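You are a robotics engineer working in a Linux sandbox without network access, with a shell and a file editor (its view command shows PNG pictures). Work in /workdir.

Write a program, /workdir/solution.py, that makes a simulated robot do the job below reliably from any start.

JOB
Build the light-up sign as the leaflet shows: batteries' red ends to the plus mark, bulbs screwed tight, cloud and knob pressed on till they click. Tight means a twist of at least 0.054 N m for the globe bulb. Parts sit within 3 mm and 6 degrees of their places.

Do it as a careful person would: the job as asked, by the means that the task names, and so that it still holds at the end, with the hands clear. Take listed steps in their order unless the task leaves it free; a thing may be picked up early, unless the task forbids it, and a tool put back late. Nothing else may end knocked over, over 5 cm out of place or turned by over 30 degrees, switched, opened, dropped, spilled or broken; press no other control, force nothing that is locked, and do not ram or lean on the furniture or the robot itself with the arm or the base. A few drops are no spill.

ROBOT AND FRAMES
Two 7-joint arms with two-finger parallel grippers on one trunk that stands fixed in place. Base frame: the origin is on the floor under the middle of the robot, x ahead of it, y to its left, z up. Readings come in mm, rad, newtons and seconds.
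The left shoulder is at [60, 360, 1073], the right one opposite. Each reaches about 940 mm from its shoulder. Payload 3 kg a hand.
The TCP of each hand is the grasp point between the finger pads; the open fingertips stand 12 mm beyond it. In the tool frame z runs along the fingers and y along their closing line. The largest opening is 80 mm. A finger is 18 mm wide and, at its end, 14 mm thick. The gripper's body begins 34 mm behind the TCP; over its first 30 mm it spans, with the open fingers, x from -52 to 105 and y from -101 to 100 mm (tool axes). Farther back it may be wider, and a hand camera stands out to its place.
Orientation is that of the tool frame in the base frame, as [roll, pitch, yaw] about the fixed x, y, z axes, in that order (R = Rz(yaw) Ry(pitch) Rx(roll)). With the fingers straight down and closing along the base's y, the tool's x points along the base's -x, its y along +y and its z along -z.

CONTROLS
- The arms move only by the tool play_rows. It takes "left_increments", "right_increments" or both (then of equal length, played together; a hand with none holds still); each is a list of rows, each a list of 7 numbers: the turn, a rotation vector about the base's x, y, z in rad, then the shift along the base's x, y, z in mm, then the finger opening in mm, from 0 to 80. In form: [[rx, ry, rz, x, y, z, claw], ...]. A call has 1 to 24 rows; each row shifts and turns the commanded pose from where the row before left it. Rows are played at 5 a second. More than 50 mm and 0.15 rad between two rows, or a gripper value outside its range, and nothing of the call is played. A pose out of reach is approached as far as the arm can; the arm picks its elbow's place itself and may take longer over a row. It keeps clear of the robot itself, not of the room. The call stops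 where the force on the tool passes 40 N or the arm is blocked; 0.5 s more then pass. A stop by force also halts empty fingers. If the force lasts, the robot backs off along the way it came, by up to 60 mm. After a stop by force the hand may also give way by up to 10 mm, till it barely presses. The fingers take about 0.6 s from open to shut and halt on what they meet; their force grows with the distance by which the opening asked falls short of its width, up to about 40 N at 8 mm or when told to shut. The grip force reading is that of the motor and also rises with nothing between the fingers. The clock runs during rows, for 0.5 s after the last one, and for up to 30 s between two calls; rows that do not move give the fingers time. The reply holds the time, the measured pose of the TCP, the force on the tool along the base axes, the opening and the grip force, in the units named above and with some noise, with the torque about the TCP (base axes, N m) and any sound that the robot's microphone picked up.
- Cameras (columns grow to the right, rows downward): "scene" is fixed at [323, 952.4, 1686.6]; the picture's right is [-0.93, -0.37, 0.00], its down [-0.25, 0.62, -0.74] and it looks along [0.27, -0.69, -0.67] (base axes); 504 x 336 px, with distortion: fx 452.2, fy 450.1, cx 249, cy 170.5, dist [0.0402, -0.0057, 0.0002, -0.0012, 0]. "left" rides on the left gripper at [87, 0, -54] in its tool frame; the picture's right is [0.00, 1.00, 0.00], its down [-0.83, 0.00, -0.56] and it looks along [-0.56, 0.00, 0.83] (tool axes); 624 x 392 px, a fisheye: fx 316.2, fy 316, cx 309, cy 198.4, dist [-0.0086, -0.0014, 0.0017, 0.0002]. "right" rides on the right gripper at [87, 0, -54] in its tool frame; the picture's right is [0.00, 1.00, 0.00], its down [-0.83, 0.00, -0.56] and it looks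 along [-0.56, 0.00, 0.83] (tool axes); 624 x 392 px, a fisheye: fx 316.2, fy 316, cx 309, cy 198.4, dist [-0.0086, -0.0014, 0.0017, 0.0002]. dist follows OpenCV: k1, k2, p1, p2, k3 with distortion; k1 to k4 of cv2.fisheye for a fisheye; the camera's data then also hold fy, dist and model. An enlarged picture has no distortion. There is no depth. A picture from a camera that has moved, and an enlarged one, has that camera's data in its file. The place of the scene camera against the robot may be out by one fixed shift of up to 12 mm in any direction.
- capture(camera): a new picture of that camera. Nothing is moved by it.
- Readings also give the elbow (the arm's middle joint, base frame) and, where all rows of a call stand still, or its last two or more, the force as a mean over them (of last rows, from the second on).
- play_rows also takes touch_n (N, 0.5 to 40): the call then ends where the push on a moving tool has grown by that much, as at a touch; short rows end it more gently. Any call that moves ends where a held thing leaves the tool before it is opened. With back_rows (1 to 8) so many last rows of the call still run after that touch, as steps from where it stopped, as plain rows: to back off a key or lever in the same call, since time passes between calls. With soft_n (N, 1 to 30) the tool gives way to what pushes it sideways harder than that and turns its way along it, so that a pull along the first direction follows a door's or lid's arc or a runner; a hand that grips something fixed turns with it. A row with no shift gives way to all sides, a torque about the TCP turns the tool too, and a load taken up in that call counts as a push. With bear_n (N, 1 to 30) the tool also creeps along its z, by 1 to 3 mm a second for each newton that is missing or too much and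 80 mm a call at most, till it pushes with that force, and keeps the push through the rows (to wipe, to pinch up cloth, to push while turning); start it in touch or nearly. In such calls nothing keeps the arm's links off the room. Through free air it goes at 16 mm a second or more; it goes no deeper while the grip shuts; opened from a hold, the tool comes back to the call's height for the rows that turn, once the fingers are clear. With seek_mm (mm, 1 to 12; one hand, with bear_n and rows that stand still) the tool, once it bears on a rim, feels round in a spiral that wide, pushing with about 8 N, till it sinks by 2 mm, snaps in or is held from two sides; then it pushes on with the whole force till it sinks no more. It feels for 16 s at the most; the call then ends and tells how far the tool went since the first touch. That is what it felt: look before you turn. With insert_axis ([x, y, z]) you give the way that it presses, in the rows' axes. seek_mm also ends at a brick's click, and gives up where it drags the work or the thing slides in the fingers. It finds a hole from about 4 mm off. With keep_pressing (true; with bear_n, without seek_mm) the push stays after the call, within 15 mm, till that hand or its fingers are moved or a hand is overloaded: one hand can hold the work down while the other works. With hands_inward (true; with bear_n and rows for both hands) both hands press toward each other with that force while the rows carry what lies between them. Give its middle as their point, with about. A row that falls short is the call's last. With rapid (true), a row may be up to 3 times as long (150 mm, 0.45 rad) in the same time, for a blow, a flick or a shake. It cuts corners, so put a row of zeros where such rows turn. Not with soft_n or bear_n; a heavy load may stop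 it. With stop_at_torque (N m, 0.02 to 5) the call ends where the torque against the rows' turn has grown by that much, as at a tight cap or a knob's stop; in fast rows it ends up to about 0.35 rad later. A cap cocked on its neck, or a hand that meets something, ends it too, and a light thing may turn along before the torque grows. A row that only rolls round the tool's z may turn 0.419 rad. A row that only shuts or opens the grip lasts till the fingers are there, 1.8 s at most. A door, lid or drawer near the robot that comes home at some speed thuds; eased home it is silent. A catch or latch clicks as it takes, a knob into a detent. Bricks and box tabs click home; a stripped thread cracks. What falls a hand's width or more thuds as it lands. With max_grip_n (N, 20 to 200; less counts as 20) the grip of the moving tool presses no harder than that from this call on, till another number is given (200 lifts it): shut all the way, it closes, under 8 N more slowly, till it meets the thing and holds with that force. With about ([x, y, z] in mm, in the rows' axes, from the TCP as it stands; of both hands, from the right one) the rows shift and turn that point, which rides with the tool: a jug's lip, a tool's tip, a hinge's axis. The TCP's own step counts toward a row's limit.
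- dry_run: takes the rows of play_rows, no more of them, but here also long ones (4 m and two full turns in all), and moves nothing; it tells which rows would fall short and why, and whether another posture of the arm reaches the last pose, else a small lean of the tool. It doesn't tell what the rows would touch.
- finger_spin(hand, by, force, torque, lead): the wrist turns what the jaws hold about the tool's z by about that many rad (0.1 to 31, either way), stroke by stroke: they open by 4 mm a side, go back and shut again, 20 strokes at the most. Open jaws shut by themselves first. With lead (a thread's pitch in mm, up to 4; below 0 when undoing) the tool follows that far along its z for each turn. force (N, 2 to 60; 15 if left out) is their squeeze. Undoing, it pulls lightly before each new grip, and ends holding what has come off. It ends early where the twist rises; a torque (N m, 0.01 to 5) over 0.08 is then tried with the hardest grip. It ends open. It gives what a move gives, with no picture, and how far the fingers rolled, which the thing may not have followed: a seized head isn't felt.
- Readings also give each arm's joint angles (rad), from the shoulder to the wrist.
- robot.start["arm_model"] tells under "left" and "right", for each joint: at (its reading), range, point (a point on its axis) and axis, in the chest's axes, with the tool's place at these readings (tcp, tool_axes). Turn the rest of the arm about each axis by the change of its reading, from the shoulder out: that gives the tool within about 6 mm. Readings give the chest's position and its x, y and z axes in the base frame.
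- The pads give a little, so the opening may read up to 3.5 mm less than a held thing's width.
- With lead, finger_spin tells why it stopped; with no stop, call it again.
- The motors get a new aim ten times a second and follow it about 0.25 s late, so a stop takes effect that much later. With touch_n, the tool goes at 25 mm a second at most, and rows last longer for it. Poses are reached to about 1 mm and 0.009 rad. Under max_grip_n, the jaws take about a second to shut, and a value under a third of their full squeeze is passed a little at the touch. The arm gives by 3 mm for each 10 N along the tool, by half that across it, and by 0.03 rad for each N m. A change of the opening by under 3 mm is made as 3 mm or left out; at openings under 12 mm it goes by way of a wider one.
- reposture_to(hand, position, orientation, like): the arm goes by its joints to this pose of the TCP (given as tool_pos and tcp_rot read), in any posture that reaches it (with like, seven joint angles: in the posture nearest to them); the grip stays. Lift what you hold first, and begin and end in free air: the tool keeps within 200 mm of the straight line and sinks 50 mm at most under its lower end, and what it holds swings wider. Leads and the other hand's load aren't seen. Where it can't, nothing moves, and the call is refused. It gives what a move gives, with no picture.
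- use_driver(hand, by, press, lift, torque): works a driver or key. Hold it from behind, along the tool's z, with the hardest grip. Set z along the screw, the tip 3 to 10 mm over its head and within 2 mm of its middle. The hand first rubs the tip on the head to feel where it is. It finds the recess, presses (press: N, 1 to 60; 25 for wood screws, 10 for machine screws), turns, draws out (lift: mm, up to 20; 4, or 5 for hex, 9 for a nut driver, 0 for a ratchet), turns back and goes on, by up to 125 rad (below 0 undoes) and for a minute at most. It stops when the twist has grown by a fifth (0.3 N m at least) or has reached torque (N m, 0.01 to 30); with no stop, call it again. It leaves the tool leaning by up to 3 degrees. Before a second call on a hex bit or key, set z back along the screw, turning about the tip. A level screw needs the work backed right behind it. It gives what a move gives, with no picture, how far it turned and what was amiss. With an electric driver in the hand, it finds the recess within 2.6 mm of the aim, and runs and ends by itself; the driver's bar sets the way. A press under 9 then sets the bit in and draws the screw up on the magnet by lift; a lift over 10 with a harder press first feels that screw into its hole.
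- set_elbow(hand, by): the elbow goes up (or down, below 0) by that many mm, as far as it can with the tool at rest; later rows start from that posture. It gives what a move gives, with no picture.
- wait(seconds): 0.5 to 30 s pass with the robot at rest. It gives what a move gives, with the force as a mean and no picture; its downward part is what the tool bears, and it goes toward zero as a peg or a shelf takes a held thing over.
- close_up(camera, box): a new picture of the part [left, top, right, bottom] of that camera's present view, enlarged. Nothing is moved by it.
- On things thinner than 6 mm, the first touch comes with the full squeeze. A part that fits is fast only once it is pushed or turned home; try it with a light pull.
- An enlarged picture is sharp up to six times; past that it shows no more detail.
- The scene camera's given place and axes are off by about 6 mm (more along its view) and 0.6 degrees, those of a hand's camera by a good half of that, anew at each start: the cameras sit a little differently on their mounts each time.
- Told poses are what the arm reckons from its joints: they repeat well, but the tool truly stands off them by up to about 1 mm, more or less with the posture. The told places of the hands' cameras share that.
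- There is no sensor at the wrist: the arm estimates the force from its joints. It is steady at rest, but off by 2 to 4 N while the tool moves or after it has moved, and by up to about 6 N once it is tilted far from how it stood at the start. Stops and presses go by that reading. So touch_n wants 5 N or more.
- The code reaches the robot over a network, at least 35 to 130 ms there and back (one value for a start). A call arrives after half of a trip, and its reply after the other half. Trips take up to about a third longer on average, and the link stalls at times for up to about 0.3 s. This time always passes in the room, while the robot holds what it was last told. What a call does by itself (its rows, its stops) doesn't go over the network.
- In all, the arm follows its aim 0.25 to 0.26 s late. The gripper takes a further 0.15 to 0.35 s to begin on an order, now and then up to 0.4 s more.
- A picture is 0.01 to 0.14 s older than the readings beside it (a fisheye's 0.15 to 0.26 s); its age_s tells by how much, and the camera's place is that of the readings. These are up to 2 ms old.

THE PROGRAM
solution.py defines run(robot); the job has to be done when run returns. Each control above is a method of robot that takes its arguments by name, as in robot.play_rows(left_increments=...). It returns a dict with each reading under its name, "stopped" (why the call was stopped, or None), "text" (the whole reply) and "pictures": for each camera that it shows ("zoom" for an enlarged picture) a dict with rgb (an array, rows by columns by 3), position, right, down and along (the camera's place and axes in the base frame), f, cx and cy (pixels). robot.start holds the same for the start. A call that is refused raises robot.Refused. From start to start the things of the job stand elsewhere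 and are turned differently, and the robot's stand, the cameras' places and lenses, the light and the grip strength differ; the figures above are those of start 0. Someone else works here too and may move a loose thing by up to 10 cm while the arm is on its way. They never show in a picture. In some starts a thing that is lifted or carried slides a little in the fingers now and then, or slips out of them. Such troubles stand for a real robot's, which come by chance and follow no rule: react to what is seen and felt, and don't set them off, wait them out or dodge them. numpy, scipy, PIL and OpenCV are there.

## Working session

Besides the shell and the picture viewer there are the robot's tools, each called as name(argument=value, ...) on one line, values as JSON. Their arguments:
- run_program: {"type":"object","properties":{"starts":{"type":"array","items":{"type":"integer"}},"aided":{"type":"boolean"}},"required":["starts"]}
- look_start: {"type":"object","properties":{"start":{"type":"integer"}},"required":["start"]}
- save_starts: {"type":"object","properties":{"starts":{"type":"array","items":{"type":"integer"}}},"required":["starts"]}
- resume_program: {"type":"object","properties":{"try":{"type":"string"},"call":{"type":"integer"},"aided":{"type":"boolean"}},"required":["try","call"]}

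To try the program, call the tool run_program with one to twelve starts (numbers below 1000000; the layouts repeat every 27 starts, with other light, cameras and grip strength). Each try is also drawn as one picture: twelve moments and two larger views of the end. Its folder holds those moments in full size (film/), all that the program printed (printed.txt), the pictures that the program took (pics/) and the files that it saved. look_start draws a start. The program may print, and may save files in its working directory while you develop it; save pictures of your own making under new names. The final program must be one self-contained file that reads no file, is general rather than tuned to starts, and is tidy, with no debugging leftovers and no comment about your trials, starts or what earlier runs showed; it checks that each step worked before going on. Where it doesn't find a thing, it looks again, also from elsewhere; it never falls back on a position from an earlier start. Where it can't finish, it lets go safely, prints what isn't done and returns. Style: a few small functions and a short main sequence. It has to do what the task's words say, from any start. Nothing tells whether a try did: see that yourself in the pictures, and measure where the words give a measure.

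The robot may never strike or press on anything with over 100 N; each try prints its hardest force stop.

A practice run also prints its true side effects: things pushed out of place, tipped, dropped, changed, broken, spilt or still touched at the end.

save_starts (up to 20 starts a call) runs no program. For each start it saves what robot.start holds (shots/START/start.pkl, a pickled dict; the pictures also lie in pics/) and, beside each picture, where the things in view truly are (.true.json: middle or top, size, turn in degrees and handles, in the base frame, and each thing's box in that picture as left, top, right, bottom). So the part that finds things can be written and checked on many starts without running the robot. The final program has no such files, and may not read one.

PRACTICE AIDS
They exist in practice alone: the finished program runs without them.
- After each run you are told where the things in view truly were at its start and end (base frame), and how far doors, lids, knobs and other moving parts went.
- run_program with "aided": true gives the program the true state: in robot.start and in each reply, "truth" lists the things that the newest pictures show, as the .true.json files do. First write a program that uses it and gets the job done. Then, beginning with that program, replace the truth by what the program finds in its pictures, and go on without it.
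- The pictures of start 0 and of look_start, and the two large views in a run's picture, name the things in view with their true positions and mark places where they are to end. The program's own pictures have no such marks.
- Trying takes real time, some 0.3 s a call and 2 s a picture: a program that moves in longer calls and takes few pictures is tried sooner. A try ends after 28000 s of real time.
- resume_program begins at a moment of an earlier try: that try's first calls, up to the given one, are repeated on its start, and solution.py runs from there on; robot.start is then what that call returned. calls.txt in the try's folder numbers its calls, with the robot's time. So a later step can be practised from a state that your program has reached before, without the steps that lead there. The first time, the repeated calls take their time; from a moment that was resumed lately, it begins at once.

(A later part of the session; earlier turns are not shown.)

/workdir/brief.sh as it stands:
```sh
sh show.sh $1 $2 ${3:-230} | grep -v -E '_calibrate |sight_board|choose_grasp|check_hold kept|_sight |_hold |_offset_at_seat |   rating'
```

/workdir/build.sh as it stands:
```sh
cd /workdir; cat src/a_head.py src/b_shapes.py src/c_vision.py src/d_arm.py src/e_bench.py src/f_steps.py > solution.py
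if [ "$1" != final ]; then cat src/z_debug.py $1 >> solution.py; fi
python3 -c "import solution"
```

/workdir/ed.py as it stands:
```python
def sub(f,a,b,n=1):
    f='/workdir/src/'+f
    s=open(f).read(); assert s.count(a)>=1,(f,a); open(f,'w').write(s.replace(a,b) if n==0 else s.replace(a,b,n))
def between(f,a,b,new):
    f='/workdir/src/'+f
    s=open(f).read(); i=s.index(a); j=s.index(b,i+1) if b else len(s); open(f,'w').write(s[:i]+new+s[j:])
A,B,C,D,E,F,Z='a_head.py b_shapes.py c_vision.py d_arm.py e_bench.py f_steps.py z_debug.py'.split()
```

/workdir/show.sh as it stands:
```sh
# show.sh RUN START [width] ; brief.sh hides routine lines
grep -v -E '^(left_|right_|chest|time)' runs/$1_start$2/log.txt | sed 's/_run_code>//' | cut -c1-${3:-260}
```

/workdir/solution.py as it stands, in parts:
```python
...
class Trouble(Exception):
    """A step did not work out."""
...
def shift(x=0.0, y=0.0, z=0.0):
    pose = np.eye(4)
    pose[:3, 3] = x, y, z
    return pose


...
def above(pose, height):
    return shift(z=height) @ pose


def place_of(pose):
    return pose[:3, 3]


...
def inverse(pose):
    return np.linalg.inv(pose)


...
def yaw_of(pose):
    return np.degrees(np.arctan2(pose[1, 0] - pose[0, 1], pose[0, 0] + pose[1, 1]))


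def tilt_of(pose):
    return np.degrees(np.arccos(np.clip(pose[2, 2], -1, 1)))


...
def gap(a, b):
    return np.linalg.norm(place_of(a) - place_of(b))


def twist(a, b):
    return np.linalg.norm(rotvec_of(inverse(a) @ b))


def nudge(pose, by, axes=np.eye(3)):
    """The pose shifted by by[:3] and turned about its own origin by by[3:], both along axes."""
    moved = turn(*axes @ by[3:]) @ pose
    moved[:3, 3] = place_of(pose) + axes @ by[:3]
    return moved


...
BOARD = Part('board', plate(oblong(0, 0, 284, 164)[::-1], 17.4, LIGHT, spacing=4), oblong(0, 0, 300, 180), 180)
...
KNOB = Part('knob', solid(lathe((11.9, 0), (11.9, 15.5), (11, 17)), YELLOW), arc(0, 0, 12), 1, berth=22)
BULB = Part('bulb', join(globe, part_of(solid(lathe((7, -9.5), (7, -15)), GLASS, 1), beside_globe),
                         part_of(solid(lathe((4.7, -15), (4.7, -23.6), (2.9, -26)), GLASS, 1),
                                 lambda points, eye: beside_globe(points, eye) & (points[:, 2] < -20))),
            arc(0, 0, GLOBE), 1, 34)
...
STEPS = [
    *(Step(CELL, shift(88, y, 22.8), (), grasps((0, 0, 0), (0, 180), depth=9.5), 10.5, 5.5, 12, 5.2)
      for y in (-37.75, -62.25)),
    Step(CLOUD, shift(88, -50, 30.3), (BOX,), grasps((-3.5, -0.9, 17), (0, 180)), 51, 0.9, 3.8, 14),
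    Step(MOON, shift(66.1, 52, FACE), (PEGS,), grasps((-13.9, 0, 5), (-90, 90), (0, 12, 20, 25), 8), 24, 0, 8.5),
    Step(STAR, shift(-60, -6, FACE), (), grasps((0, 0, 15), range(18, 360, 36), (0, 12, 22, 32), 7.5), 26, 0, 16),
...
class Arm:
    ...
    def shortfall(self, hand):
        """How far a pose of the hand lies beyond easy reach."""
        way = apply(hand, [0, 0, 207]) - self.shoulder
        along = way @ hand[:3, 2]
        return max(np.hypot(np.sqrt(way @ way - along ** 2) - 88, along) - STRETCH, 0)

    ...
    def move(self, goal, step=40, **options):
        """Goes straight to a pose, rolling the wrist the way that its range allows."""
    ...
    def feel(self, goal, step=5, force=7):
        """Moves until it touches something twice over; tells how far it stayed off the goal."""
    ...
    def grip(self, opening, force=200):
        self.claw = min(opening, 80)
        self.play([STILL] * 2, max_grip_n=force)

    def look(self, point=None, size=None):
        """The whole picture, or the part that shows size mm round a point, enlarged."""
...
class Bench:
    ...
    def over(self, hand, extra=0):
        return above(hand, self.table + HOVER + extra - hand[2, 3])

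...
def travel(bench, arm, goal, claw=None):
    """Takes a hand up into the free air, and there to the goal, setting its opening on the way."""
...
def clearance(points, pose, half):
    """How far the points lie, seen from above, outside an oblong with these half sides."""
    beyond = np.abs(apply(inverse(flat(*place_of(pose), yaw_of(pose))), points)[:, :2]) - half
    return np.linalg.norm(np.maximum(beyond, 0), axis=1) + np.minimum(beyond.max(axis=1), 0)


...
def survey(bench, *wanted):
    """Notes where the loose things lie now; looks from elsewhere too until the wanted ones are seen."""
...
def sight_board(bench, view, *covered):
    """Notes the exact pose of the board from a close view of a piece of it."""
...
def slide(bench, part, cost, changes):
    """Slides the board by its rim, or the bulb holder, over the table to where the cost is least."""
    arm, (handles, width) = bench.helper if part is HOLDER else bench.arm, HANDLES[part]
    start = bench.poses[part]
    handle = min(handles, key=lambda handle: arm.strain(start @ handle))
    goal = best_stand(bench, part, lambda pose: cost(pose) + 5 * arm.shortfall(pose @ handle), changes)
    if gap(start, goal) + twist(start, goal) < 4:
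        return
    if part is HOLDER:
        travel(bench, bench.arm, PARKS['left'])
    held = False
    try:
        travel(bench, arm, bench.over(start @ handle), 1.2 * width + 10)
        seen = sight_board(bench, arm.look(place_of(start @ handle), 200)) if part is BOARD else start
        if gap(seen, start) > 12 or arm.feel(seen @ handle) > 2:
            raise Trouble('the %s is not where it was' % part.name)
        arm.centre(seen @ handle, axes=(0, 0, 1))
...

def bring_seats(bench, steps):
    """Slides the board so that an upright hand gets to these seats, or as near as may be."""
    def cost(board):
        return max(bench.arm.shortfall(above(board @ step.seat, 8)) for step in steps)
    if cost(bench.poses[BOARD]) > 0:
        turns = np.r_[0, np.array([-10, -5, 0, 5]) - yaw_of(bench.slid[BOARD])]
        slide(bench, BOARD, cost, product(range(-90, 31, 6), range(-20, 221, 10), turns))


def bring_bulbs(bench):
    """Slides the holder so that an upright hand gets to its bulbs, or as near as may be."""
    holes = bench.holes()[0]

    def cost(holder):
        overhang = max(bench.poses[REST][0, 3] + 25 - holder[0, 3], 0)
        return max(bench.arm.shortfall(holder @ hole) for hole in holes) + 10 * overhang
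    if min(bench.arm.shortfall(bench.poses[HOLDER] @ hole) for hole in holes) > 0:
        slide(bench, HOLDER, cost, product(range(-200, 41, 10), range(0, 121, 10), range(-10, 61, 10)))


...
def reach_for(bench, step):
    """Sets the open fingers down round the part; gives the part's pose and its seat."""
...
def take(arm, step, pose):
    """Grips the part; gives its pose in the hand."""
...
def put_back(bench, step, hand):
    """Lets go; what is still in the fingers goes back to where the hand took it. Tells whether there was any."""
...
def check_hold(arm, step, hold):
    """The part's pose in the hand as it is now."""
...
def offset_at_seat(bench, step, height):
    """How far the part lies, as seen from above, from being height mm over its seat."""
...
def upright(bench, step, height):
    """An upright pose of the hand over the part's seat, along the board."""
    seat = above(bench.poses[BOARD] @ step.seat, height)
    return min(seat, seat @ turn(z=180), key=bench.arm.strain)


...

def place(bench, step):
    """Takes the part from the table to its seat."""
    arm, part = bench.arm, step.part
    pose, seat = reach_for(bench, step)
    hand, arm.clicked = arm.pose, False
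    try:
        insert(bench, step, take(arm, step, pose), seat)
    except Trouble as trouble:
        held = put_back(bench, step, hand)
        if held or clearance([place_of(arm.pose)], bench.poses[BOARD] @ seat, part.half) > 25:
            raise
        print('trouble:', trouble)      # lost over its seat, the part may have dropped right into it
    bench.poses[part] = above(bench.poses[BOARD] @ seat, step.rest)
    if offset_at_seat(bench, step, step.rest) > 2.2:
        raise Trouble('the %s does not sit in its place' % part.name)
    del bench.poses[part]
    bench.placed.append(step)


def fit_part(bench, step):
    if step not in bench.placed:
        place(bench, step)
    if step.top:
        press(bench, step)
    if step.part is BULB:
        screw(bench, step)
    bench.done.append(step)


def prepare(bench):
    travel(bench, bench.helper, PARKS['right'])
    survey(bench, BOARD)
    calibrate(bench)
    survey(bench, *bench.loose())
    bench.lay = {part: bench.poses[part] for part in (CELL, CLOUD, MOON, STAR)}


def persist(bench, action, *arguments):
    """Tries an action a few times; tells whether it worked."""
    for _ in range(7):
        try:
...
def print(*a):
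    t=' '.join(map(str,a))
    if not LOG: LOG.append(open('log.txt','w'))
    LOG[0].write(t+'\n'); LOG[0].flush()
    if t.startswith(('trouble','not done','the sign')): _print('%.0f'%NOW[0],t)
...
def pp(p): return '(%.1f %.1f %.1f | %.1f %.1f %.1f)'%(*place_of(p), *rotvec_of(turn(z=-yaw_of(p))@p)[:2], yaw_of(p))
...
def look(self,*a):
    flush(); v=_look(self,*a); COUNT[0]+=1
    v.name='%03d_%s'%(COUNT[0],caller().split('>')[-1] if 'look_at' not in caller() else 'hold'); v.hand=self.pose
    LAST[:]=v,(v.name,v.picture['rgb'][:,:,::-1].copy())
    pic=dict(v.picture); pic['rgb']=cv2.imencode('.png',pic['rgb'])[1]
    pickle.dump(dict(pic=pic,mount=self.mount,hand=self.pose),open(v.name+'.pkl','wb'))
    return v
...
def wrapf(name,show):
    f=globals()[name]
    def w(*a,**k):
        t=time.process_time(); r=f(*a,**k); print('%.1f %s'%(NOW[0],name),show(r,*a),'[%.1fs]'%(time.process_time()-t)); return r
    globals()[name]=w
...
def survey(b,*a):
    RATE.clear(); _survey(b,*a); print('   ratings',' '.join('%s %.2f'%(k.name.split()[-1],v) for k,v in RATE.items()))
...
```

View /workdir/runs/031_start23/film.png

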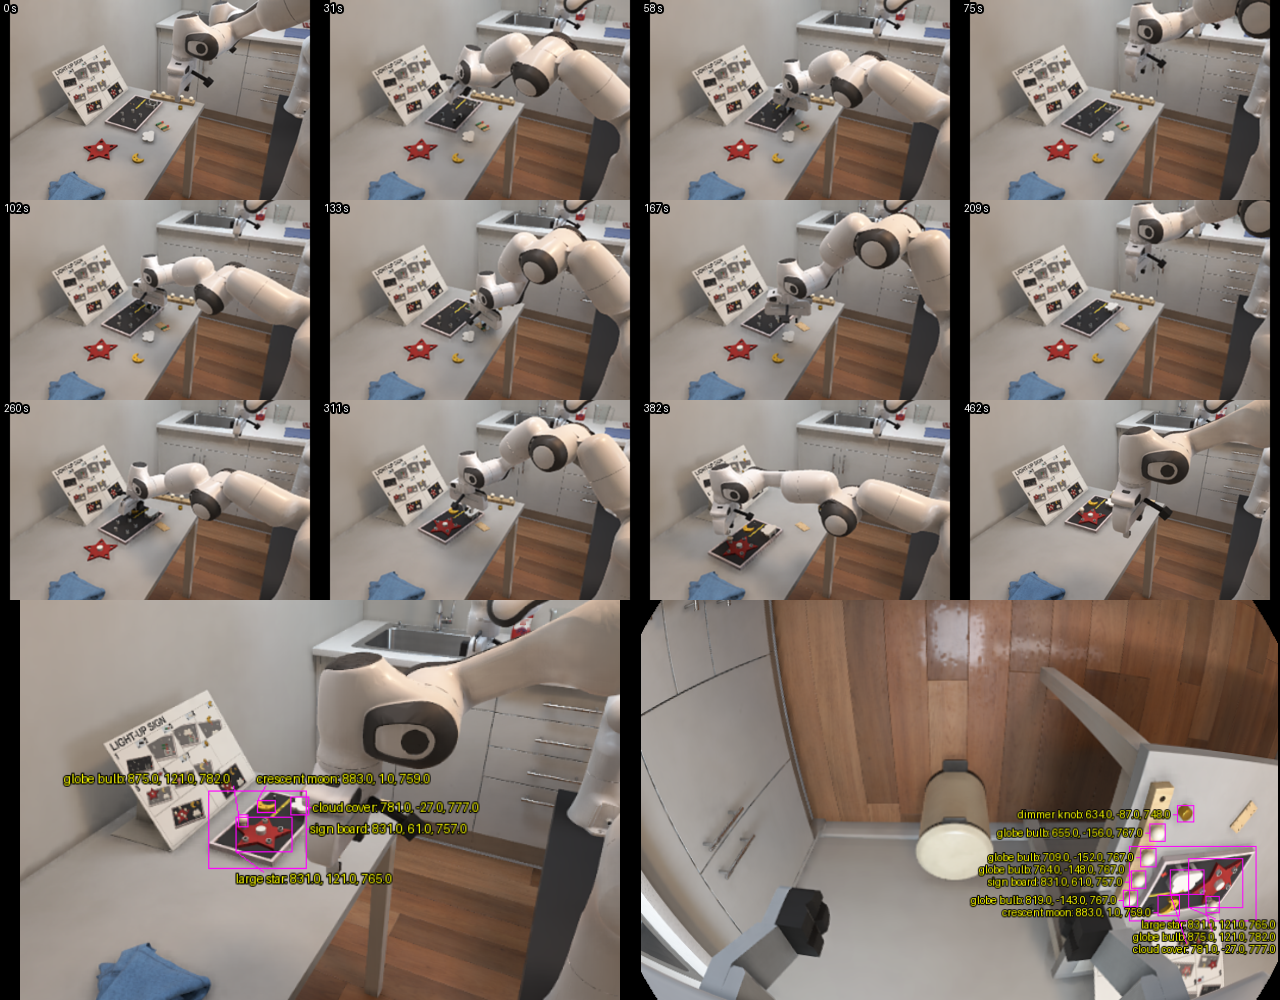

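```bash
cd /workdir; for d in runs/02[3-8]_* runs/031_*; do [ -f $d/log.txt ] && echo "$d oor=$(grep -c 'out of reach' $d/log.txt) $(grep 'best_stand board' $d/log.txt | sed 's/.*cost //; s/ \[.*//' | tr '\n' ' ') | bulbshort $(grep 'choose_grasp bulb' $d/log.txt | sed 's/.* short //; s/ \[.*//' | tr '\n' ' ')"; done
```

```text
runs/023_start109 oor=0 34.2 0.0 33.6 0.0 33.5 0.0 33.1 0.0 34.3 0.0 32.3 0.0  | bulbshort 
runs/023_start113 oor=0 31.7 0.0 35.1 0.0 31.4 0.0 32.0 31.0 31.0 31.0 31.0 31.0 31.0 0.0 9.6 0.0 9.8 9.1 3.8 0.0  | bulbshort 
runs/023_start145 oor=0 28.3 0.0 28.2 0.0 27.2 0.0 28.7 0.0 30.5 0.0 28.5 0.0  | bulbshort 
runs/024_start113 oor=0 31.2 16.6 0.0 0.0 30.2 5.0 0.0 0.0 30.2 18.1 0.0 0.0  | bulbshort 
runs/024_start145 oor=0 28.0 20.0 0.0 0.0 30.9 20.9 0.0 0.0 30.5 19.1 0.0 0.0  | bulbshort 
runs/025_start162 oor=0 0.0 19.5 19.6 0.0 0.0  | bulbshort 0 0 0 0 0 
runs/025_start163 oor=0 14.5 0.0 0.0  | bulbshort 0 0 0 0 0 
runs/025_start164 oor=0  | bulbshort 
runs/025_start165 oor=0 0.0 54.8 0.0 0.0  | bulbshort 0 0 0 0 0 
runs/025_start166 oor=0 2.1 2.4 0.1 0.0 0.0  | bulbshort 0 0 0 0 0 
runs/025_start167 oor=0 0.0 0.0 0.0  | bulbshort 0 0 0 0 0 
runs/025_start168 oor=0 11.9 0.0 0.0 0.0  | bulbshort 0 0 0 0 0 
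runs/025_start169 oor=0 0.0 0.0 0.0 0.0  | bulbshort 0 0 0 0 0 
runs/025_start170 oor=10 0.0 29.7 0.0 0.0  | bulbshort 0 0 0 0 0 
runs/025_start171 oor=5 30.4 26.9 28.1 27.7 26.4 25.0 0.0 0.0  | bulbshort 0 0 0 0 0 
runs/025_start172 oor=0 16.8 0.0 0.0  | bulbshort 0 0 0 0 0 
runs/025_start173 oor=0 0.0 23.7 0.0 0.0 0.0  | bulbshort 0 0 0 0 0 
runs/026_start113 oor=0 31.9 22.5 0.0 0.0 30.4 6.0 0.0 0.0 30.3 7.6 0.0 0.0  | bulbshort 
runs/026_start162 oor=0 44.3 43.8 0.0 0.0 43.0 41.2 0.0 0.0 39.0 39.6 0.0 0.0  | bulbshort 
runs/026_start171 oor=0 43.6 35.2 0.0 0.0 43.5 39.2 0.0 0.0 42.0 35.7 0.0 0.0  | bulbshort 
runs/026_start172 oor=0 28.3 24.6 0.0 0.0 30.6 21.1 0.0 0.0 31.0 19.9 0.0 0.0  | bulbshort 
runs/027_start113 oor=0 32.2 0.0 34.8 0.0 31.5 0.0 35.1 0.0 31.3 0.0 34.9 0.0 31.4 33.6 0.0 34.4 0.0  | bulbshort 
runs/027_start162 oor=0 44.6 0.0 42.5 0.0 41.1 0.0 40.8 0.0 42.4 0.0 44.0 0.0 43.6 0.0 42.5 0.0  | bulbshort 
runs/027_start171 oor=0 43.8 0.0 47.5 0.0 44.5 0.0 43.8 0.0 43.0 0.0 43.2 0.0 43.5 0.0 47.8 0.0  | bulbshort 
runs/027_start172 oor=0 28.0 0.0 30.0 0.0 31.7 0.0 30.6 0.0 31.1 0.0 30.7 0.0 31.4 0.0 30.8 0.0  | bulbshort 
runs/028_start170 oor=0 0.0 27.7 0.0 0.0  | bulbshort 0 0 0 0 0 
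runs/028_start171 oor=0 30.6 0.0 0.0  | bulbshort 0 0 0 0 0 
runs/028_start174 oor=0 0.0 0.0 0.2 0.0  | bulbshort 0 0 0 0 0 
runs/028_start175 oor=0 0.0 17.2 0.0 0.0 0.0  | bulbshort 0 0 0 0 0 
runs/028_start189 oor=0 0.0 20.9 19.9 0.0 0.0 0.0  | bulbshort 0 0 0 0 0 
runs/028_start191 oor=0 0.7 0.0 0.0  | bulbshort 0 0 0 0 0 
runs/028_start197 oor=0 0.0 29.6 0.0 0.0  | bulbshort 0 0 0 0 0 
runs/028_start198 oor=0 32.9 0.0 0.0 35.8 0.0  | bulbshort 0 0 0 0 0 
runs/031_start15 oor=0 0.0 7.1 0.0 15.5 0.0 0.0  | bulbshort 0 0 0 0 0 
runs/031_start23 oor=14 0.0 40.3 27.2 0.0 0.0  | bulbshort 0 
runs/031_start43 oor=0 0.0 22.2 0.0 0.0 0.0  | bulbshort 0 0 0 0 0 
runs/031_start46 oor=3 0.0 39.6 0.0 3.7  | bulbshort 0 0 0 0 0 
runs/031_start48 oor=0 0.1 0.0 0.0 0.0  | bulbshort 0 0 0 0 0 
runs/031_start50 oor=0 0.0 40.5 11.9 0.0  | bulbshort 0 0 0 0 0 
```

```bash
cd /workdir; grep -h 'out of reach' runs/02[3-8]_*/log.txt runs/031_start{46,43,48,50,15}/log.txt | cut -c1-230 | head -40; echo; sh brief.sh 031 50 260 | sed -n 1,70p
```

```text
   785.3 slide>feel>move (776.2 -77.3 757.6 | 0.0 -0.2 -119.6) F[-2.7 -0.2  2.8] op 35.8: right hand out of reach, approached as far as the arm can: row 7 (row 7: joint 7 at its end (1 is at the shoulder); short by 5.0 mm and 0.01
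   786.1 slide>feel>move (776.3 -77.8 757.6 | -0.0 -0.2 -119.7) F[-2.1  1.1  2.9] op 35.8: right hand out of reach, approached as far as the arm can: row 1 (row 1: joint 7 at its end (1 is at the shoulder); short by 5.0 mm and 0.0
   950.4 slide>feel>move (807.6 -81.2 758.3 | 0.1 -0.0 69.2) F[-2.9  0.5  1.5] op 35.8: right hand out of reach, approached as far as the arm can: row 9 (row 9: the arm is stretched; short by 4.0 mm and 0.017 rad)
   951.4 slide>feel>move (809.4 -80.7 758.7 | -0.4 -0.2 70.2) F[-2.6 -1.3  1.8] op 35.8: right hand out of reach, approached as far as the arm can: row 2 (row 2: the arm is stretched; short by 6.0 mm and 0.017 rad)
   952.3 slide>feel>move (809.0 -80.2 758.9 | -0.0 -0.5 70.4) F[-1.3  0.6  1.5] op 35.8: right hand out of reach, approached as far as the arm can: row 2 (row 2: the arm is stretched; short by 5.0 mm and 0.0 rad)
   1162.4 slide>feel>move (808.4 -80.0 767.6 | 0.1 0.1 -109.9) F[ 2.4 -0.4  2.4] op 52.8: right hand out of reach, approached as far as the arm can: row 17 (row 17: joint 2, 7 at its end (1 is at the shoulder); short by 5.0 mm and
   1164.3 slide>feel>move (808.2 -80.6 758.5 | 0.3 0.2 -109.8) F[ 2.2 -0.4  2.5] op 52.8: right hand out of reach, approached as far as the arm can: row 1 (row 1: joint 7 at its end (1 is at the shoulder); short by 4.0 mm and 0.01
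   1167.6 slide>feel>move (790.8 -90.4 758.1 | 0.2 0.2 -119.2) F[1.3 0.3 1.6] op 35.8: right hand out of reach, approached as far as the arm can: row 5 (row 5: joint 2, 7 at its end (1 is at the shoulder); short by 3.0 mm and 0.05
   1169.6 slide>feel>move (782.9 -95.2 759.0 | 0.5 0.7 -121.8) F[ 0.4 -1.2  0.9] op 35.8: right hand out of reach, approached as far as the arm can: row 2 (row 2: joint 7 at its end (1 is at the shoulder); short by 4.0 mm and 0.03
   1170.4 slide>feel>move (782.0 -95.6 758.7 | 0.4 0.7 -122.3) F[-0.7 -1.   0.7] op 35.8: right hand out of reach, approached as far as the arm can: row 1 (row 1: joint 7 at its end (1 is at the shoulder); short by 3.0 mm and 0.03
   449.4 screw>feel>move (830.8 128.4 800.9 | -0.1 -0.1 3.0) F[0.9 1.7 2. ] op 35.3: left hand out of reach, approached as far as the arm can: row 10 (row 10: the arm is stretched; short by 5.0 mm and 0.0 rad)
   450.4 screw>feel>move (829.9 128.8 797.1 | -0.1 -0.1 3.5) F[ 0.5  0.7 -0.8] op 35.3: left hand out of reach, approached as far as the arm can: row 2 (row 2: the arm is stretched; short by 6.0 mm and 0.0 rad)
   451.4 screw>feel>move (830.4 128.4 794.1 | -0.1 -0.2 3.5) F[ 2.2  0.9 -0.1] op 35.3: left hand out of reach, approached as far as the arm can: row 2 (row 2: the arm is stretched; short by 4.0 mm and 0.0 rad)
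   454.0 fit_part>screw>centre (830.2 128.4 793.2 | -0.1 -0.2 3.0) F[1.  1.7 0.3] op 35.3: left hand out of reach, approached as far as the arm can: row 1 (row 1: the arm is stretched; short by 4.0 mm and 0.0 rad)
   456.8 fit_part>screw>centre (830.4 128.2 793.6 | -0.1 -0.2 3.0) F[-0.3  2.1 -0.4] op 35.3: left hand out of reach, approached as far as the arm can: row 1 (row 1: the arm is stretched; short by 4.0 mm and 0.0 rad)
   1141.9 slide>feel>move (736.2 -108.2 759.3 | -0.1 -0.1 -129.0) F[-1.1 -0.7 -1. ] op 35.6: right hand out of reach, approached as far as the arm can: row 10 (row 10: joint 7 at its end (1 is at the shoulder); short by 3.0 mm and
   1142.7 slide>feel>move (736.3 -108.2 759.0 | -0.1 -0.1 -129.1) F[-1.  -0.4 -0.8] op 35.6: right hand out of reach, approached as far as the arm can: row 1 (row 1: joint 7 at its end (1 is at the shoulder); short by 3.0 mm and 0
   1143.5 slide>feel>move (736.3 -108.3 759.0 | -0.1 -0.1 -129.1) F[-0.9 -0.3 -0.9] op 35.6: right hand out of reach, approached as far as the arm can: row 1 (row 1: joint 7 at its end (1 is at the shoulder); short by 3.0 mm and 0

5.2 survey board(825 55 -91) holder(710 -147 93) rest(651 105 64) star(820 375 66) cloud(673 210 -66) moon(646 351 -112) knob(635 -85 0) battery(632 115 -118) [7.9s]
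30.3 calibrate (array([ 0.15,  2.31, -8.46, -0.02,  0.22, -0.04]), np.float64(740.4085692581394)) [1.0s]
36.9 survey board(829 59 -91) holder(710 -151 94) rest(651 107 64) star(823 383 66) cloud(675 214 -66) moon(646 356 -114) knob(633 -85 -0) battery(633 116 -117) [7.3s]
45.9 survey board(828 59 -91) holder(709 -151 94) rest(651 107 64) star(823 383 66) cloud(674 214 -66) moon(646 356 -114) knob(632 -86 0) battery(633 116 -117) [1.0s]
45.9 best_stand board (828.2 59.3 740.4 | 0.0 0.0 -90.6) -> (810.2 89.3 740.4 | 0.0 0.0 -95.6) cost 0.0 [0.2s]
68.0 survey board(810 87 -96) holder(710 -151 94) rest(651 107 64) star(823 383 66) cloud(675 214 -66) moon(647 356 -119) knob(634 -89 -0) battery(633 116 -118) [1.0s]
73.5 sight battery (632.8 116.0 750.8 | 0.0 0.0 -116.3) [0.3s]
79.7 shut_on True 8.8 of 10.5 at (632.5 115.3 760.8 | -0.1 -0.0 -116.1) [0.0s]
79.7 take battery hold (-0.9 -0.3 -10.0 | 0.1 0.0 -0.4) op 8.8 [0.1s]
95.0 insert battery at (-0.2 -0.6 5.2 | -0.4 0.9 -0.2) [0.4s]
98.5 offset_at_seat 0.43 [0.3s]
   106.7 fit_part>press (763.9 4.1 780.4 | 0.6 0.5 -96.5) F[-0.6 -0.6  7.7] op 0.0: heard: snap
106.7 press z 12.0 F [-0.6, -0.6, 7.7] [0.0s]
112.3 survey board(810 87 -96) holder(710 -152 94) rest(651 106 64) star(823 383 66) cloud(675 214 -66) moon(646 356 -115) knob(633 -85 -0) battery(670 97 -117) [1.9s]
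118.8 sight battery (670.4 97.7 750.8 | 0.0 0.0 -116.2) [0.3s]
124.9 shut_on True 9.0 of 10.5 at (670.9 96.8 759.5 | -0.0 -0.1 -116.3) [0.0s]
124.9 take battery hold (0.0 -0.3 -8.7 | 0.0 0.1 0.1) op 9.0 [0.1s]
142.5 insert battery at (0.2 -0.5 5.6 | -0.0 1.2 0.1) [0.4s]
145.7 offset_at_seat 1.12 [0.2s]
   155.8 fit_part>press (744.5 6.6 780.6 | 0.7 0.4 -95.8) F[-2.1  2.2 17.9] op 0.0: heard: snap
155.8 press z 12.2 F [-2.1, 2.2, 17.9] [0.0s]
162.2 survey board(811 88 -96) holder(709 -151 94) rest(651 106 64) star(823 383 66) cloud(674 214 -66) moon(646 356 -114) knob(634 -89 -0) [0.7s]
167.1 sight cloud (675.5 215.4 740.4 | 0.0 0.0 -66.5) [0.3s]
173.7 shut_on True 49.9 of 51.0 at (673.6 218.5 758.3 | 0.3 -0.2 -66.5) [0.0s]
173.7 take cloud hold (3.1 1.0 -17.9 | -0.3 0.2 0.1) op 49.9 [0.1s]
   176.9 insert>travel>move (713.0 114.0 855.3 | 0.4 -0.0 -81.4) F[-0.7  0.1  1.1] op 0.0: stopped in row 4 (left hand): the held thing left the tool; the commanded pose is now the measured one
trouble: the part slipped out of the fingers
183.0 survey board(811 88 -96) holder(710 -151 94) rest(651 106 64) star(823 383 66) cloud(713 166 -48) moon(646 356 -114) knob(632 -86 0) [1.4s]
187.6 sight cloud (714.5 164.1 751.0 | 7.8 -20.4 -54.8) [2.8s]
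   196.5 retrieve>feel>move (710.0 168.4 770.0 | 0.6 -0.0 -54.9) F[ 0.1 -1.6  1.9] op 63.0: stopped in row 17 (left hand): TOUCH
   197.8 retrieve>feel>move (709.4 167.9 770.0 | 0.3 -0.4 -54.8) F[-0.9 -0.5  1.1] op 63.0: stopped in row 1 (left hand): TOUCH
199.8 shut_on True 50.2 of 51.0 at (709.4 167.8 770.0 | 0.3 0.1 -54.8) [0.0s]
   208.7 put_back>feel>move (673.3 218.4 767.5 | 0.1 0.2 -66.4) F[ 0.4 -0.6  0.2] op 50.2: stopped in row 18 (left hand): TOUCH
   210.1 put_back>feel>move (673.7 217.9 765.1 | 0.0 0.4 -66.4) F[-0.4 -1.6  0.7] op 50.2: stopped in row 3 (left hand): TOUCH
214.7 retrieve (673.7 218.1 759.6 | 0.4 -0.5 -66.4) [0.0s]
trouble: the cloud lay askew
219.9 survey board(811 88 -96) holder(710 -151 94) rest(651 106 64) star(823 383 66) cloud(674 215 -68) moon(646 356 -114) knob(633 -85 -0) [0.8s]
224.2 sight cloud (674.6 216.1 740.4 | 0.0 0.0 -67.7) [0.4s]
230.9 shut_on True 50.1 of 51.0 at (671.9 219.4 757.8 | 0.2 -0.0 -67.6) [0.0s]
230.9 take cloud hold (4.1 0.8 -17.4 | -0.2 0.0 0.8) op 50.1 [0.1s]
247.6 insert cloud at (1.5 -0.0 1.5 | 0.6 -0.0 0.1) [0.3s]
250.8 offset_at_seat 1.18 [0.2s]
   262.4 fit_part>press (754.5 4.8 796.4 | 0.1 -0.1 -95.5) F[-1.2  0.3 23.8] op 0.0: heard: snap
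262.4 press z 11.7 F [-1.2, 0.3, 23.8] [0.0s]
267.9 survey board(811 87 -96) holder(709 -151 94) rest(651 106 64) star(823 383 66) moon(646 356 -114) knob(632 -86 0) [0.8s]
267.9 best_stand board (811.4 87.5 740.4 | 0.0 0.0 -95.6) -> (793.4 147.5 740.4 | 0.0 0.0 -95.0) cost 40.5 [0.3s]
292.7 survey board(792 143 -96) holder(709 -151 94) rest(651 106 64) star(823 383 66) moon(646 356 -114) knob(635 -88 0) [0.7s]
301.4 sight moon (647.5 357.3 740.4 | 0.0 0.0 -116.3) [0.2s]
308.3 shut_on True 23.4 of 24.0 at (651.3 369.9 754.7 | 0.1 12.0 153.4) [0.0s]
308.3 take moon hold (1.2 13.6 -14.4 | -12.0 -0.3 88.3) op 23.4 [0.1s]
324.6 insert moon at (0.4 0.6 0.6 | -0.3 0.5 1.8) [0.3s]
328.2 offset_at_seat 0.56 [0.2s]
335.6 survey board(793 143 -96) holder(709 -151 94) rest(651 106 64) star(823 383 66) knob(634 -89 -0) [0.7s]
340.0 sight star (823.2 382.1 740.4 | 0.0 0.0 66.3) [0.1s]
345.8 shut_on True 24.1 of 26.0 at (824.0 382.3 762.0 | 0.1 0.5 -23.7) [0.0s]
345.8 take star hold (-0.1 -0.6 -21.6 | -0.5 0.1 89.8) op 24.1 [0.1s]
364.3 insert star at (0.3 -0.2 0.4 | -0.7 -0.5 -0.1) [0.3s]
367.6 offset_at_seat 0.63 [0.2s]
371.0 survey board(793 143 -96) holder(709 -151 94) rest(652 106 64) knob(634 -89 -0) [0.6s]
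371.0 best_stand board (792.7 142.8 740.4 | 0.0 0.0 -95.7) -> (810.7 362.8 740.4 | 0.0 0.0 -95.0) cost 11.9 [0.5s]
403.8 survey board(805 331 -102) holder(710 -151 94) rest(646 109 71) knob(636 -88 0) [0.5s]
408.7 sight bulb (599.8 -160.5 774.4 | 0.0 0.0 93.3) [0.1s]
413.7 shut_on True 22.9 of 25.0 at (600.3 -160.6 777.1 | -0.1 9.7 -101.6) [0.0s]
413.7 take bulb hold (0.3 -0.2 -2.7 | 2.4 9.4 -165.1) op 22.9 [0.1s]
432.1 insert bulb at (-0.3 -0.4 4.2 | -0.0 0.2 -0.0) [0.2s]
435.2 offset_at_seat 0.11 [0.2s]
   515.2 fit_part>screw (858.2 385.1 789.1 | -0.4 -0.1 -87.9) F[1.2 0.5 0.6] op 37.6: fingers rolled: 14.94 / strokes: 7 / stopped: the twist at the wrist rose to the torque asked for
   528.3 fit_part>screw (858.2 384.6 789.1 | -0.5 -0.1 -100.3) F[-0.4 -1.9  1.9] op 37.6: fingers rolled: 0.035 / strokes: 2 / stopped: the twist at the wrist rose to the torque asked for
531.4 offset_at_seat 0.07 [0.2s]
535.7 survey board(803 334 -101) holder(709 -151 94) rest(646 109 71) knob(634 -89 -0) [0.6s]
```

```bash
cd /workdir; sh brief.sh 031 46 260 | grep -E 'survey|best_stand|trouble|reach|screw' | cut -c1-220 | head -60; sh show.sh 031 46 | grep 'choose_grasp bulb'; sed -n '/^class Arm/,/def move/p' src/d_arm.py | tail -20
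```

```text
6.7 survey board(794 81 -88) rest(618 54 95) star(793 373 47) cloud(597 204 -92) moon(624 330 -104) knob(664 -52 1) battery(597 53 -85) [7.7s]
46.7 survey board(800 78 -88) rest(624 50 95) star(798 369 47) cloud(603 200 -92) moon(629 326 -103) knob(671 -56 1) battery(603 49 -85) holder(808 -136 82) [9.7s]
51.8 survey board(800 78 -88) rest(624 50 95) star(798 369 47) cloud(602 200 -92) moon(629 326 -104) knob(670 -57 1) battery(603 48 -85) holder(808 -136 82) [3.3s]
51.8 best_stand board (799.8 77.8 740.3 | 0.0 0.0 -87.6) -> (793.8 87.8 740.3 | 0.0 0.0 -87.6) cost 0.0 [0.1s]
76.2 survey board(793 87 -88) rest(624 50 95) star(798 369 47) cloud(602 200 -92) moon(629 326 -103) knob(670 -56 1) battery(603 49 -85) holder(808 -136 82) [3.3s]
119.2 survey board(793 87 -88) rest(623 50 95) star(799 370 47) cloud(603 200 -92) moon(629 326 -103) knob(673 -58 1) holder(812 -137 82) battery(645 52 -85) [4.3s]
165.9 survey board(793 87 -88) rest(623 50 95) star(798 369 47) cloud(602 200 -92) moon(629 326 -104) knob(672 -60 1) holder(812 -137 82) [2.7s]
213.1 survey board(793 87 -88) rest(624 50 95) star(798 369 47) moon(629 325 -104) knob(671 -56 1) holder(812 -137 82) [3.3s]
213.1 best_stand board (793.2 86.9 740.3 | 0.0 0.0 -88.3) -> (775.2 126.9 740.3 | 0.0 0.0 -82.7) cost 39.6 [0.3s]
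240.6 survey board(775 125 -83) rest(624 50 95) star(798 369 47) moon(629 325 -104) knob(670 -57 1) holder(812 -137 82) [3.2s]
283.2 survey board(775 125 -83) rest(624 50 95) star(798 370 47) knob(671 -56 1) holder(812 -137 82) [2.6s]
315.9 survey board(775 125 -83) rest(623 50 95) knob(669 -57 1) holder(811 -137 82) [2.9s]
315.9 best_stand board (774.6 125.3 740.3 | 0.0 0.0 -83.4) -> (738.6 215.3 740.3 | 0.0 0.0 -82.6) cost 0.0 [0.3s]
343.9 survey board(740 206 -84) rest(624 50 96) knob(671 -56 1) holder(812 -137 82) [3.0s]
343.9 best_stand bulb holder (812.1 -136.8 740.3 | 0.0 0.0 81.7) -> (682.1 -126.8 740.3 | 0.0 0.0 141.7) cost 8.0 [0.2s]
382.9 survey board(740 206 -84) rest(624 50 95) knob(673 -58 1) holder(685 -126 142) [3.0s]
   489.7 fit_part>screw (778.1 271.3 788.5 | 0.4 0.5 -95.1) F[1.4 0.5 0.4] op 37.3: fingers rolled: 14.87 / strokes: 7 / stopped: the twist at the wrist rose to the torque asked for
   501.9 fit_part>screw (778.2 271.2 788.7 | 0.5 0.6 -102.8) F[-0.4  2.3  0.8] op 36.3: fingers rolled: 0.035 / strokes: 2 / stopped: the twist at the wrist rose to the torque asked for
509.1 survey board(739 205 -84) rest(624 50 95) knob(670 -57 1) holder(682 -129 142) [2.9s]
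509.1 best_stand bulb holder (681.7 -128.9 740.3 | 0.0 0.0 141.8) -> (681.7 -128.9 740.3 | 0.0 0.0 141.8) cost 8.4 [0.2s]
   616.3 fit_part>screw (738.4 315.2 788.1 | 0.2 -0.9 -90.0) F[-1.1  2.   0. ] op 37.3: fingers rolled: 15.045 / strokes: 7 / stopped: the twist at the wrist rose to the torque asked for
   628.6 fit_part>screw (738.3 314.8 788.1 | 0.2 -0.9 -101.0) F[0.8 0.4 0.2] op 36.3: fingers rolled: 0.035 / strokes: 2 / stopped: the twist at the wrist rose to the torque asked for
635.9 survey board(739 206 -84) rest(623 50 95) knob(671 -56 1) holder(681 -129 142) [2.8s]
635.9 best_stand bulb holder (681.3 -128.9 740.3 | 0.0 0.0 141.7) -> (681.3 -128.9 740.3 | 0.0 0.0 141.7) cost 8.2 [0.2s]
   747.2 fit_part>screw (747.2 219.2 789.1 | -0.8 0.2 -101.0) F[0.7 0.1 0. ] op 38.0: fingers rolled: 15.481 / strokes: 7 / stopped: the twist at the wrist rose to the torque asked for
   760.1 fit_part>screw (746.9 218.7 789.0 | -0.7 0.4 -114.4) F[-0.1  2.3 -1.6] op 37.6: fingers rolled: 0.035 / strokes: 2 / stopped: the twist at the wrist rose to the torque asked for
767.6 survey board(738 205 -84) rest(624 50 95) knob(673 -59 1) holder(681 -129 142) [2.4s]
767.6 best_stand bulb holder (681.1 -129.2 740.3 | 0.0 0.0 141.6) -> (711.1 -99.2 740.3 | 0.0 0.0 151.6) cost 2.0 [0.1s]
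800.5 survey board(738 205 -84) rest(624 50 95) knob(671 -56 1) holder(711 -99 152) [2.9s]
   908.5 fit_part>screw (683.9 290.1 789.9 | -0.4 0.1 -98.5) F[-1.5  0.3  0.6] op 37.3: fingers rolled: 15.045 / strokes: 7 / stopped: the twist at the wrist rose to the torque asked for
   920.8 fit_part>screw (683.6 289.3 790.2 | -0.2 0.1 -107.6) F[1.2 0.7 0. ] op 36.6: fingers rolled: 0.035 / strokes: 2 / stopped: the twist at the wrist rose to the torque asked for
928.2 survey board(738 205 -84) rest(624 50 95) knob(670 -57 1) holder(711 -99 152) [0.5s]
928.2 best_stand bulb holder (711.3 -99.2 740.3 | 0.0 0.0 151.8) -> (711.3 -99.2 740.3 | 0.0 0.0 161.8) cost 0.0 [0.1s]
955.8 survey board(738 205 -84) rest(624 50 95) knob(671 -56 1) holder(712 -99 161) [0.5s]
   1063.2 fit_part>screw (689.3 232.1 790.1 | -0.3 0.1 -109.6) F[-0.3  1.2 -1.1] op 37.6: fingers rolled: 15.481 / strokes: 7 / stopped: the twist at the wrist rose to the torque asked for
   1076.2 fit_part>screw (689.5 232.3 790.0 | -0.2 0.2 -119.9) F[0.  0.9 2.2] op 37.3: fingers rolled: 0.035 / strokes: 2 / stopped: the twist at the wrist rose to the torque asked for
1084.0 survey board(738 205 -84) rest(624 50 95) knob(673 -58 1) holder(712 -99 162) [0.5s]
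1125.2 survey board(738 205 -84) rest(624 50 95) holder(712 -99 162) [0.5s]
1125.2 best_stand bulb holder (711.9 -99.1 740.3 | 0.0 0.0 161.6) -> (807.2 -135.3 740.3 | 0.0 0.0 81.5) cost 0.0 [0.0s]
   1141.9 slide>feel>move (736.2 -108.2 759.3 | -0.1 -0.1 -129.0) F[-1.1 -0.7 -1. ] op 35.6: right hand out of reach, approached as far as the arm can: row 10 (row 10: joint 7 at its end (1 is at the shoulder); short by 
   1142.7 slide>feel>move (736.3 -108.2 759.0 | -0.1 -0.1 -129.1) F[-1.  -0.4 -0.8] op 35.6: right hand out of reach, approached as far as the arm can: row 1 (row 1: joint 7 at its end (1 is at the shoulder); short by 3.
   1143.5 slide>feel>move (736.3 -108.3 759.0 | -0.1 -0.1 -129.1) F[-0.9 -0.3 -0.9] op 35.6: right hand out of reach, approached as far as the arm can: row 1 (row 1: joint 7 at its end (1 is at the shoulder); short by 3.
1154.8 survey board(738 205 -84) rest(624 50 95) holder(737 -109 142) [0.6s]
1154.8 best_stand bulb holder (737.4 -109.0 740.3 | 0.0 0.0 141.6) -> (807.2 -135.3 740.3 | 0.0 0.0 81.5) cost 0.0 [0.1s]
1187.9 survey board(737 205 -84) rest(624 50 95) holder(808 -139 82) [0.5s]
1190.0 survey board(737 205 -84) rest(624 50 95) holder(808 -139 82) [0.5s]
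1190.0 best_stand board (737.2 204.6 740.3 | 0.0 0.0 -83.7) -> (797.5 76.9 740.3 | 0.0 0.0 -83.7) cost 3.7 [0.1s]
1216.9 survey board(797 80 -83) rest(624 50 95) holder(809 -139 82) [0.5s]
382.9 choose_grasp bulb room 122 (616.2 -212.3 777.4 | 0.0 10.0 -158.2) roll -67 short 0 seat (777.5 270.1 788.6 | 0.0 10.0 -53.9) short 0 [0.1s]
509.1 choose_grasp bulb room 78 (647.2 -172.4 777.4 | -0.0 10.0 -143.2) roll -56 short 0 seat (738.0 313.0 788.6 | 0.0 10.0 -39.0) short 0 [0.1s]
635.9 choose_grasp bulb room 53 (681.3 -128.9 775.8 | 0.0 0.0 -83.3) roll -0 short 0 seat (747.1 219.1 787.0 | 0.0 0.0 -68.9) short 0 [0.1s]
800.5 choose_grasp bulb room 29 (737.1 -51.0 777.4 | -0.0 10.0 -133.2) roll -57 short 0 seat (682.7 288.6 788.6 | -0.0 10.0 -38.8) short 0 [0.1s]
955.8 choose_grasp bulb room 38 (746.9 5.2 775.8 | 0.0 0.0 -78.5) roll -6 short 0 seat (689.0 230.6 787.0 | 0.0 0.0 -53.9) short 0 [0.1s]
                return

    def bearing(self, hand):
        way = place_of(hand) - self.shoulder
        return np.degrees(np.arctan2(way[1], way[0]))

    def roll(self, hand):
        return wrap(yaw_of(hand) - self.bearing(hand) + 45)

    def shortfall(self, hand):
        """How far a pose of the hand lies beyond easy reach."""
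        way = apply(hand, [0, 0, 207]) - self.shoulder
        along = way @ hand[:3, 2]
        return max(np.hypot(np.sqrt(way @ way - along ** 2) - 88, along) - STRETCH, 0)

    def strain(self, hand):
        roll = abs(self.roll(hand))
        return 5 * self.shortfall(hand) + 0.3 * max(roll - ROLL, 0) + 0.01 * roll + 0.1 * tilt_of(hand)

    def move(self, goal, step=40, **options):
```

```bash
cd /workdir; python - <<'EOF'
from ed import *
sub(E,'''    if gap(start, goal) + twist(start, goal) < 4:
        return
''','''    if cost(start) - cost(goal) < 3:
        return
''')
between(E,'def bring_seats(','def bring_bulbs(','''def bring_seats(bench, steps):
    """Slides the board, round a corner if need be, so that an upright hand gets to these seats or near them."""
    def cost(board):
        return max(bench.arm.shortfall(above(board @ step.seat, 8)) for step in steps)
    for _ in range(2):
        if cost(bench.poses[BOARD]) > 0:
            turns = np.r_[0, np.array([-10, -5, 0, 5]) - yaw_of(bench.slid[BOARD])]
            slide(bench, BOARD, cost, product(range(-90, 31, 6), range(-20, 221, 10), turns))


''')
between(F,'def place(','def prepare(','''def place(bench, step):
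    """Takes the part from the table to its seat. Lost over the seat, it may have dropped right into it."""
    arm, part = bench.arm, step.part
    pose, seat = reach_for(bench, step)
    hand, arm.clicked, leeway = arm.pose, False, 2.2
    try:
        insert(bench, step, take(arm, step, pose), seat)
    except Trouble as trouble:
        held = put_back(bench, step, hand)
        if held or clearance([place_of(arm.pose)], bench.poses[BOARD] @ seat, part.half) > 25:
            raise
        print('trouble:', trouble)
        leeway = 1.2
    bench.poses[part] = above(bench.poses[BOARD] @ seat, step.rest)
    if offset_at_seat(bench, step, step.rest) > leeway:
        raise Trouble('the %s does not sit in its place' % part.name)
    del bench.poses[part]
    bench.placed.append(step)


def return_to(bench, step):
    """Finds the seat of a placed part anew, and gets it within reach."""
    survey(bench, BOARD)
    bring_seats(bench, [step])
    travel(bench, bench.arm, bench.over(upright(bench, step, 0), 10))
    sight_board(bench, bench.arm.look(place_of(bench.poses[BOARD] @ step.seat), 150))


def fit_part(bench, step):
    if step in bench.placed:
        return_to(bench, step)
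    else:
        place(bench, step)
    if step.top:
        press(bench, step)
    if step.part is BULB:
        screw(bench, step)
    bench.done.append(step)


''')
EOF
cat > src/y_seat.py <<'EOF'


# ---- seat test (dev): lets parts go over their seats; spoils the first press / screw
import random
del STEPS[6:10]
DROPS={}; _insert=insert; _prep=prepare; _press=press; _screw=screw; SPOILT=set()
def prepare(bench):
    _prep(bench); random.seed(int(1000*bench.poses[BOARD][0,3]))
def insert(bench,step,hold,seat):
    arm=bench.arm; n=DROPS.get(step,0)
    if n<1:
        DROPS[step]=n+1
        hand=bench.poses[BOARD]@seat@inverse(hold)
        travel(bench,arm,bench.over(hand@shift(x=tilt_of(hand)*max(step.part.half)/35),20))
        hold=check_hold(arm,step,hold)
        board=sight_board(bench,arm.look(place_of(bench.poses[BOARD]@seat),150))
        goal=above(board@seat,step.rest)@inverse(hold)
        h=step.entry+random.uniform(0,1)**2*(6 if step.part in (BULB,KNOB) else 60)
        arm.feel(above(goal,h)); arm.grip(step.width+10)
        arm.move(above(arm.pose,25),15)
        raise Trouble('INJECTED drop of %s from %.0f'%(step.part.name,h))
    _insert(bench,step,hold,seat)
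def spoil(bench,step):
    if step not in SPOILT and random.random()<0.5:
        SPOILT.add(step); bench.poses[BOARD]=nudge(bench.poses[BOARD],np.r_[random.uniform(-50,50),random.uniform(-50,50),0,0,0,4])
        raise Trouble('INJECTED board move at %s'%step.part.name)
    SPOILT.add(step)
def press(bench,step): spoil(bench,step); _press(bench,step)
def screw(bench,step): spoil(bench,step); _screw(bench,step)
wrapf('return_to',lambda r,b,s:pp(b.poses[BOARD]))
EOF
sh build.sh src/y_seat.py; grep -n "def slide" -A12 solution.py | sed -n 1,14p
```

```text
747:def slide(bench, part, cost, changes):
748-    """Slides the board by its rim, or the bulb holder, over the table to where the cost is least."""
749-    arm, (handles, width) = bench.helper if part is HOLDER else bench.arm, HANDLES[part]
750-    start = bench.poses[part]
751-    handle = min(handles, key=lambda handle: arm.strain(start @ handle))
752-    goal = best_stand(bench, part, lambda pose: cost(pose) + 5 * arm.shortfall(pose @ handle), changes)
753-    if cost(start) - cost(goal) < 3:
754-        return
755-    if part is HOLDER:
756-        travel(bench, bench.arm, PARKS['left'])
757-    held = False
758-    try:
759-        travel(bench, arm, bench.over(start @ handle), 1.2 * width + 10)
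--
```

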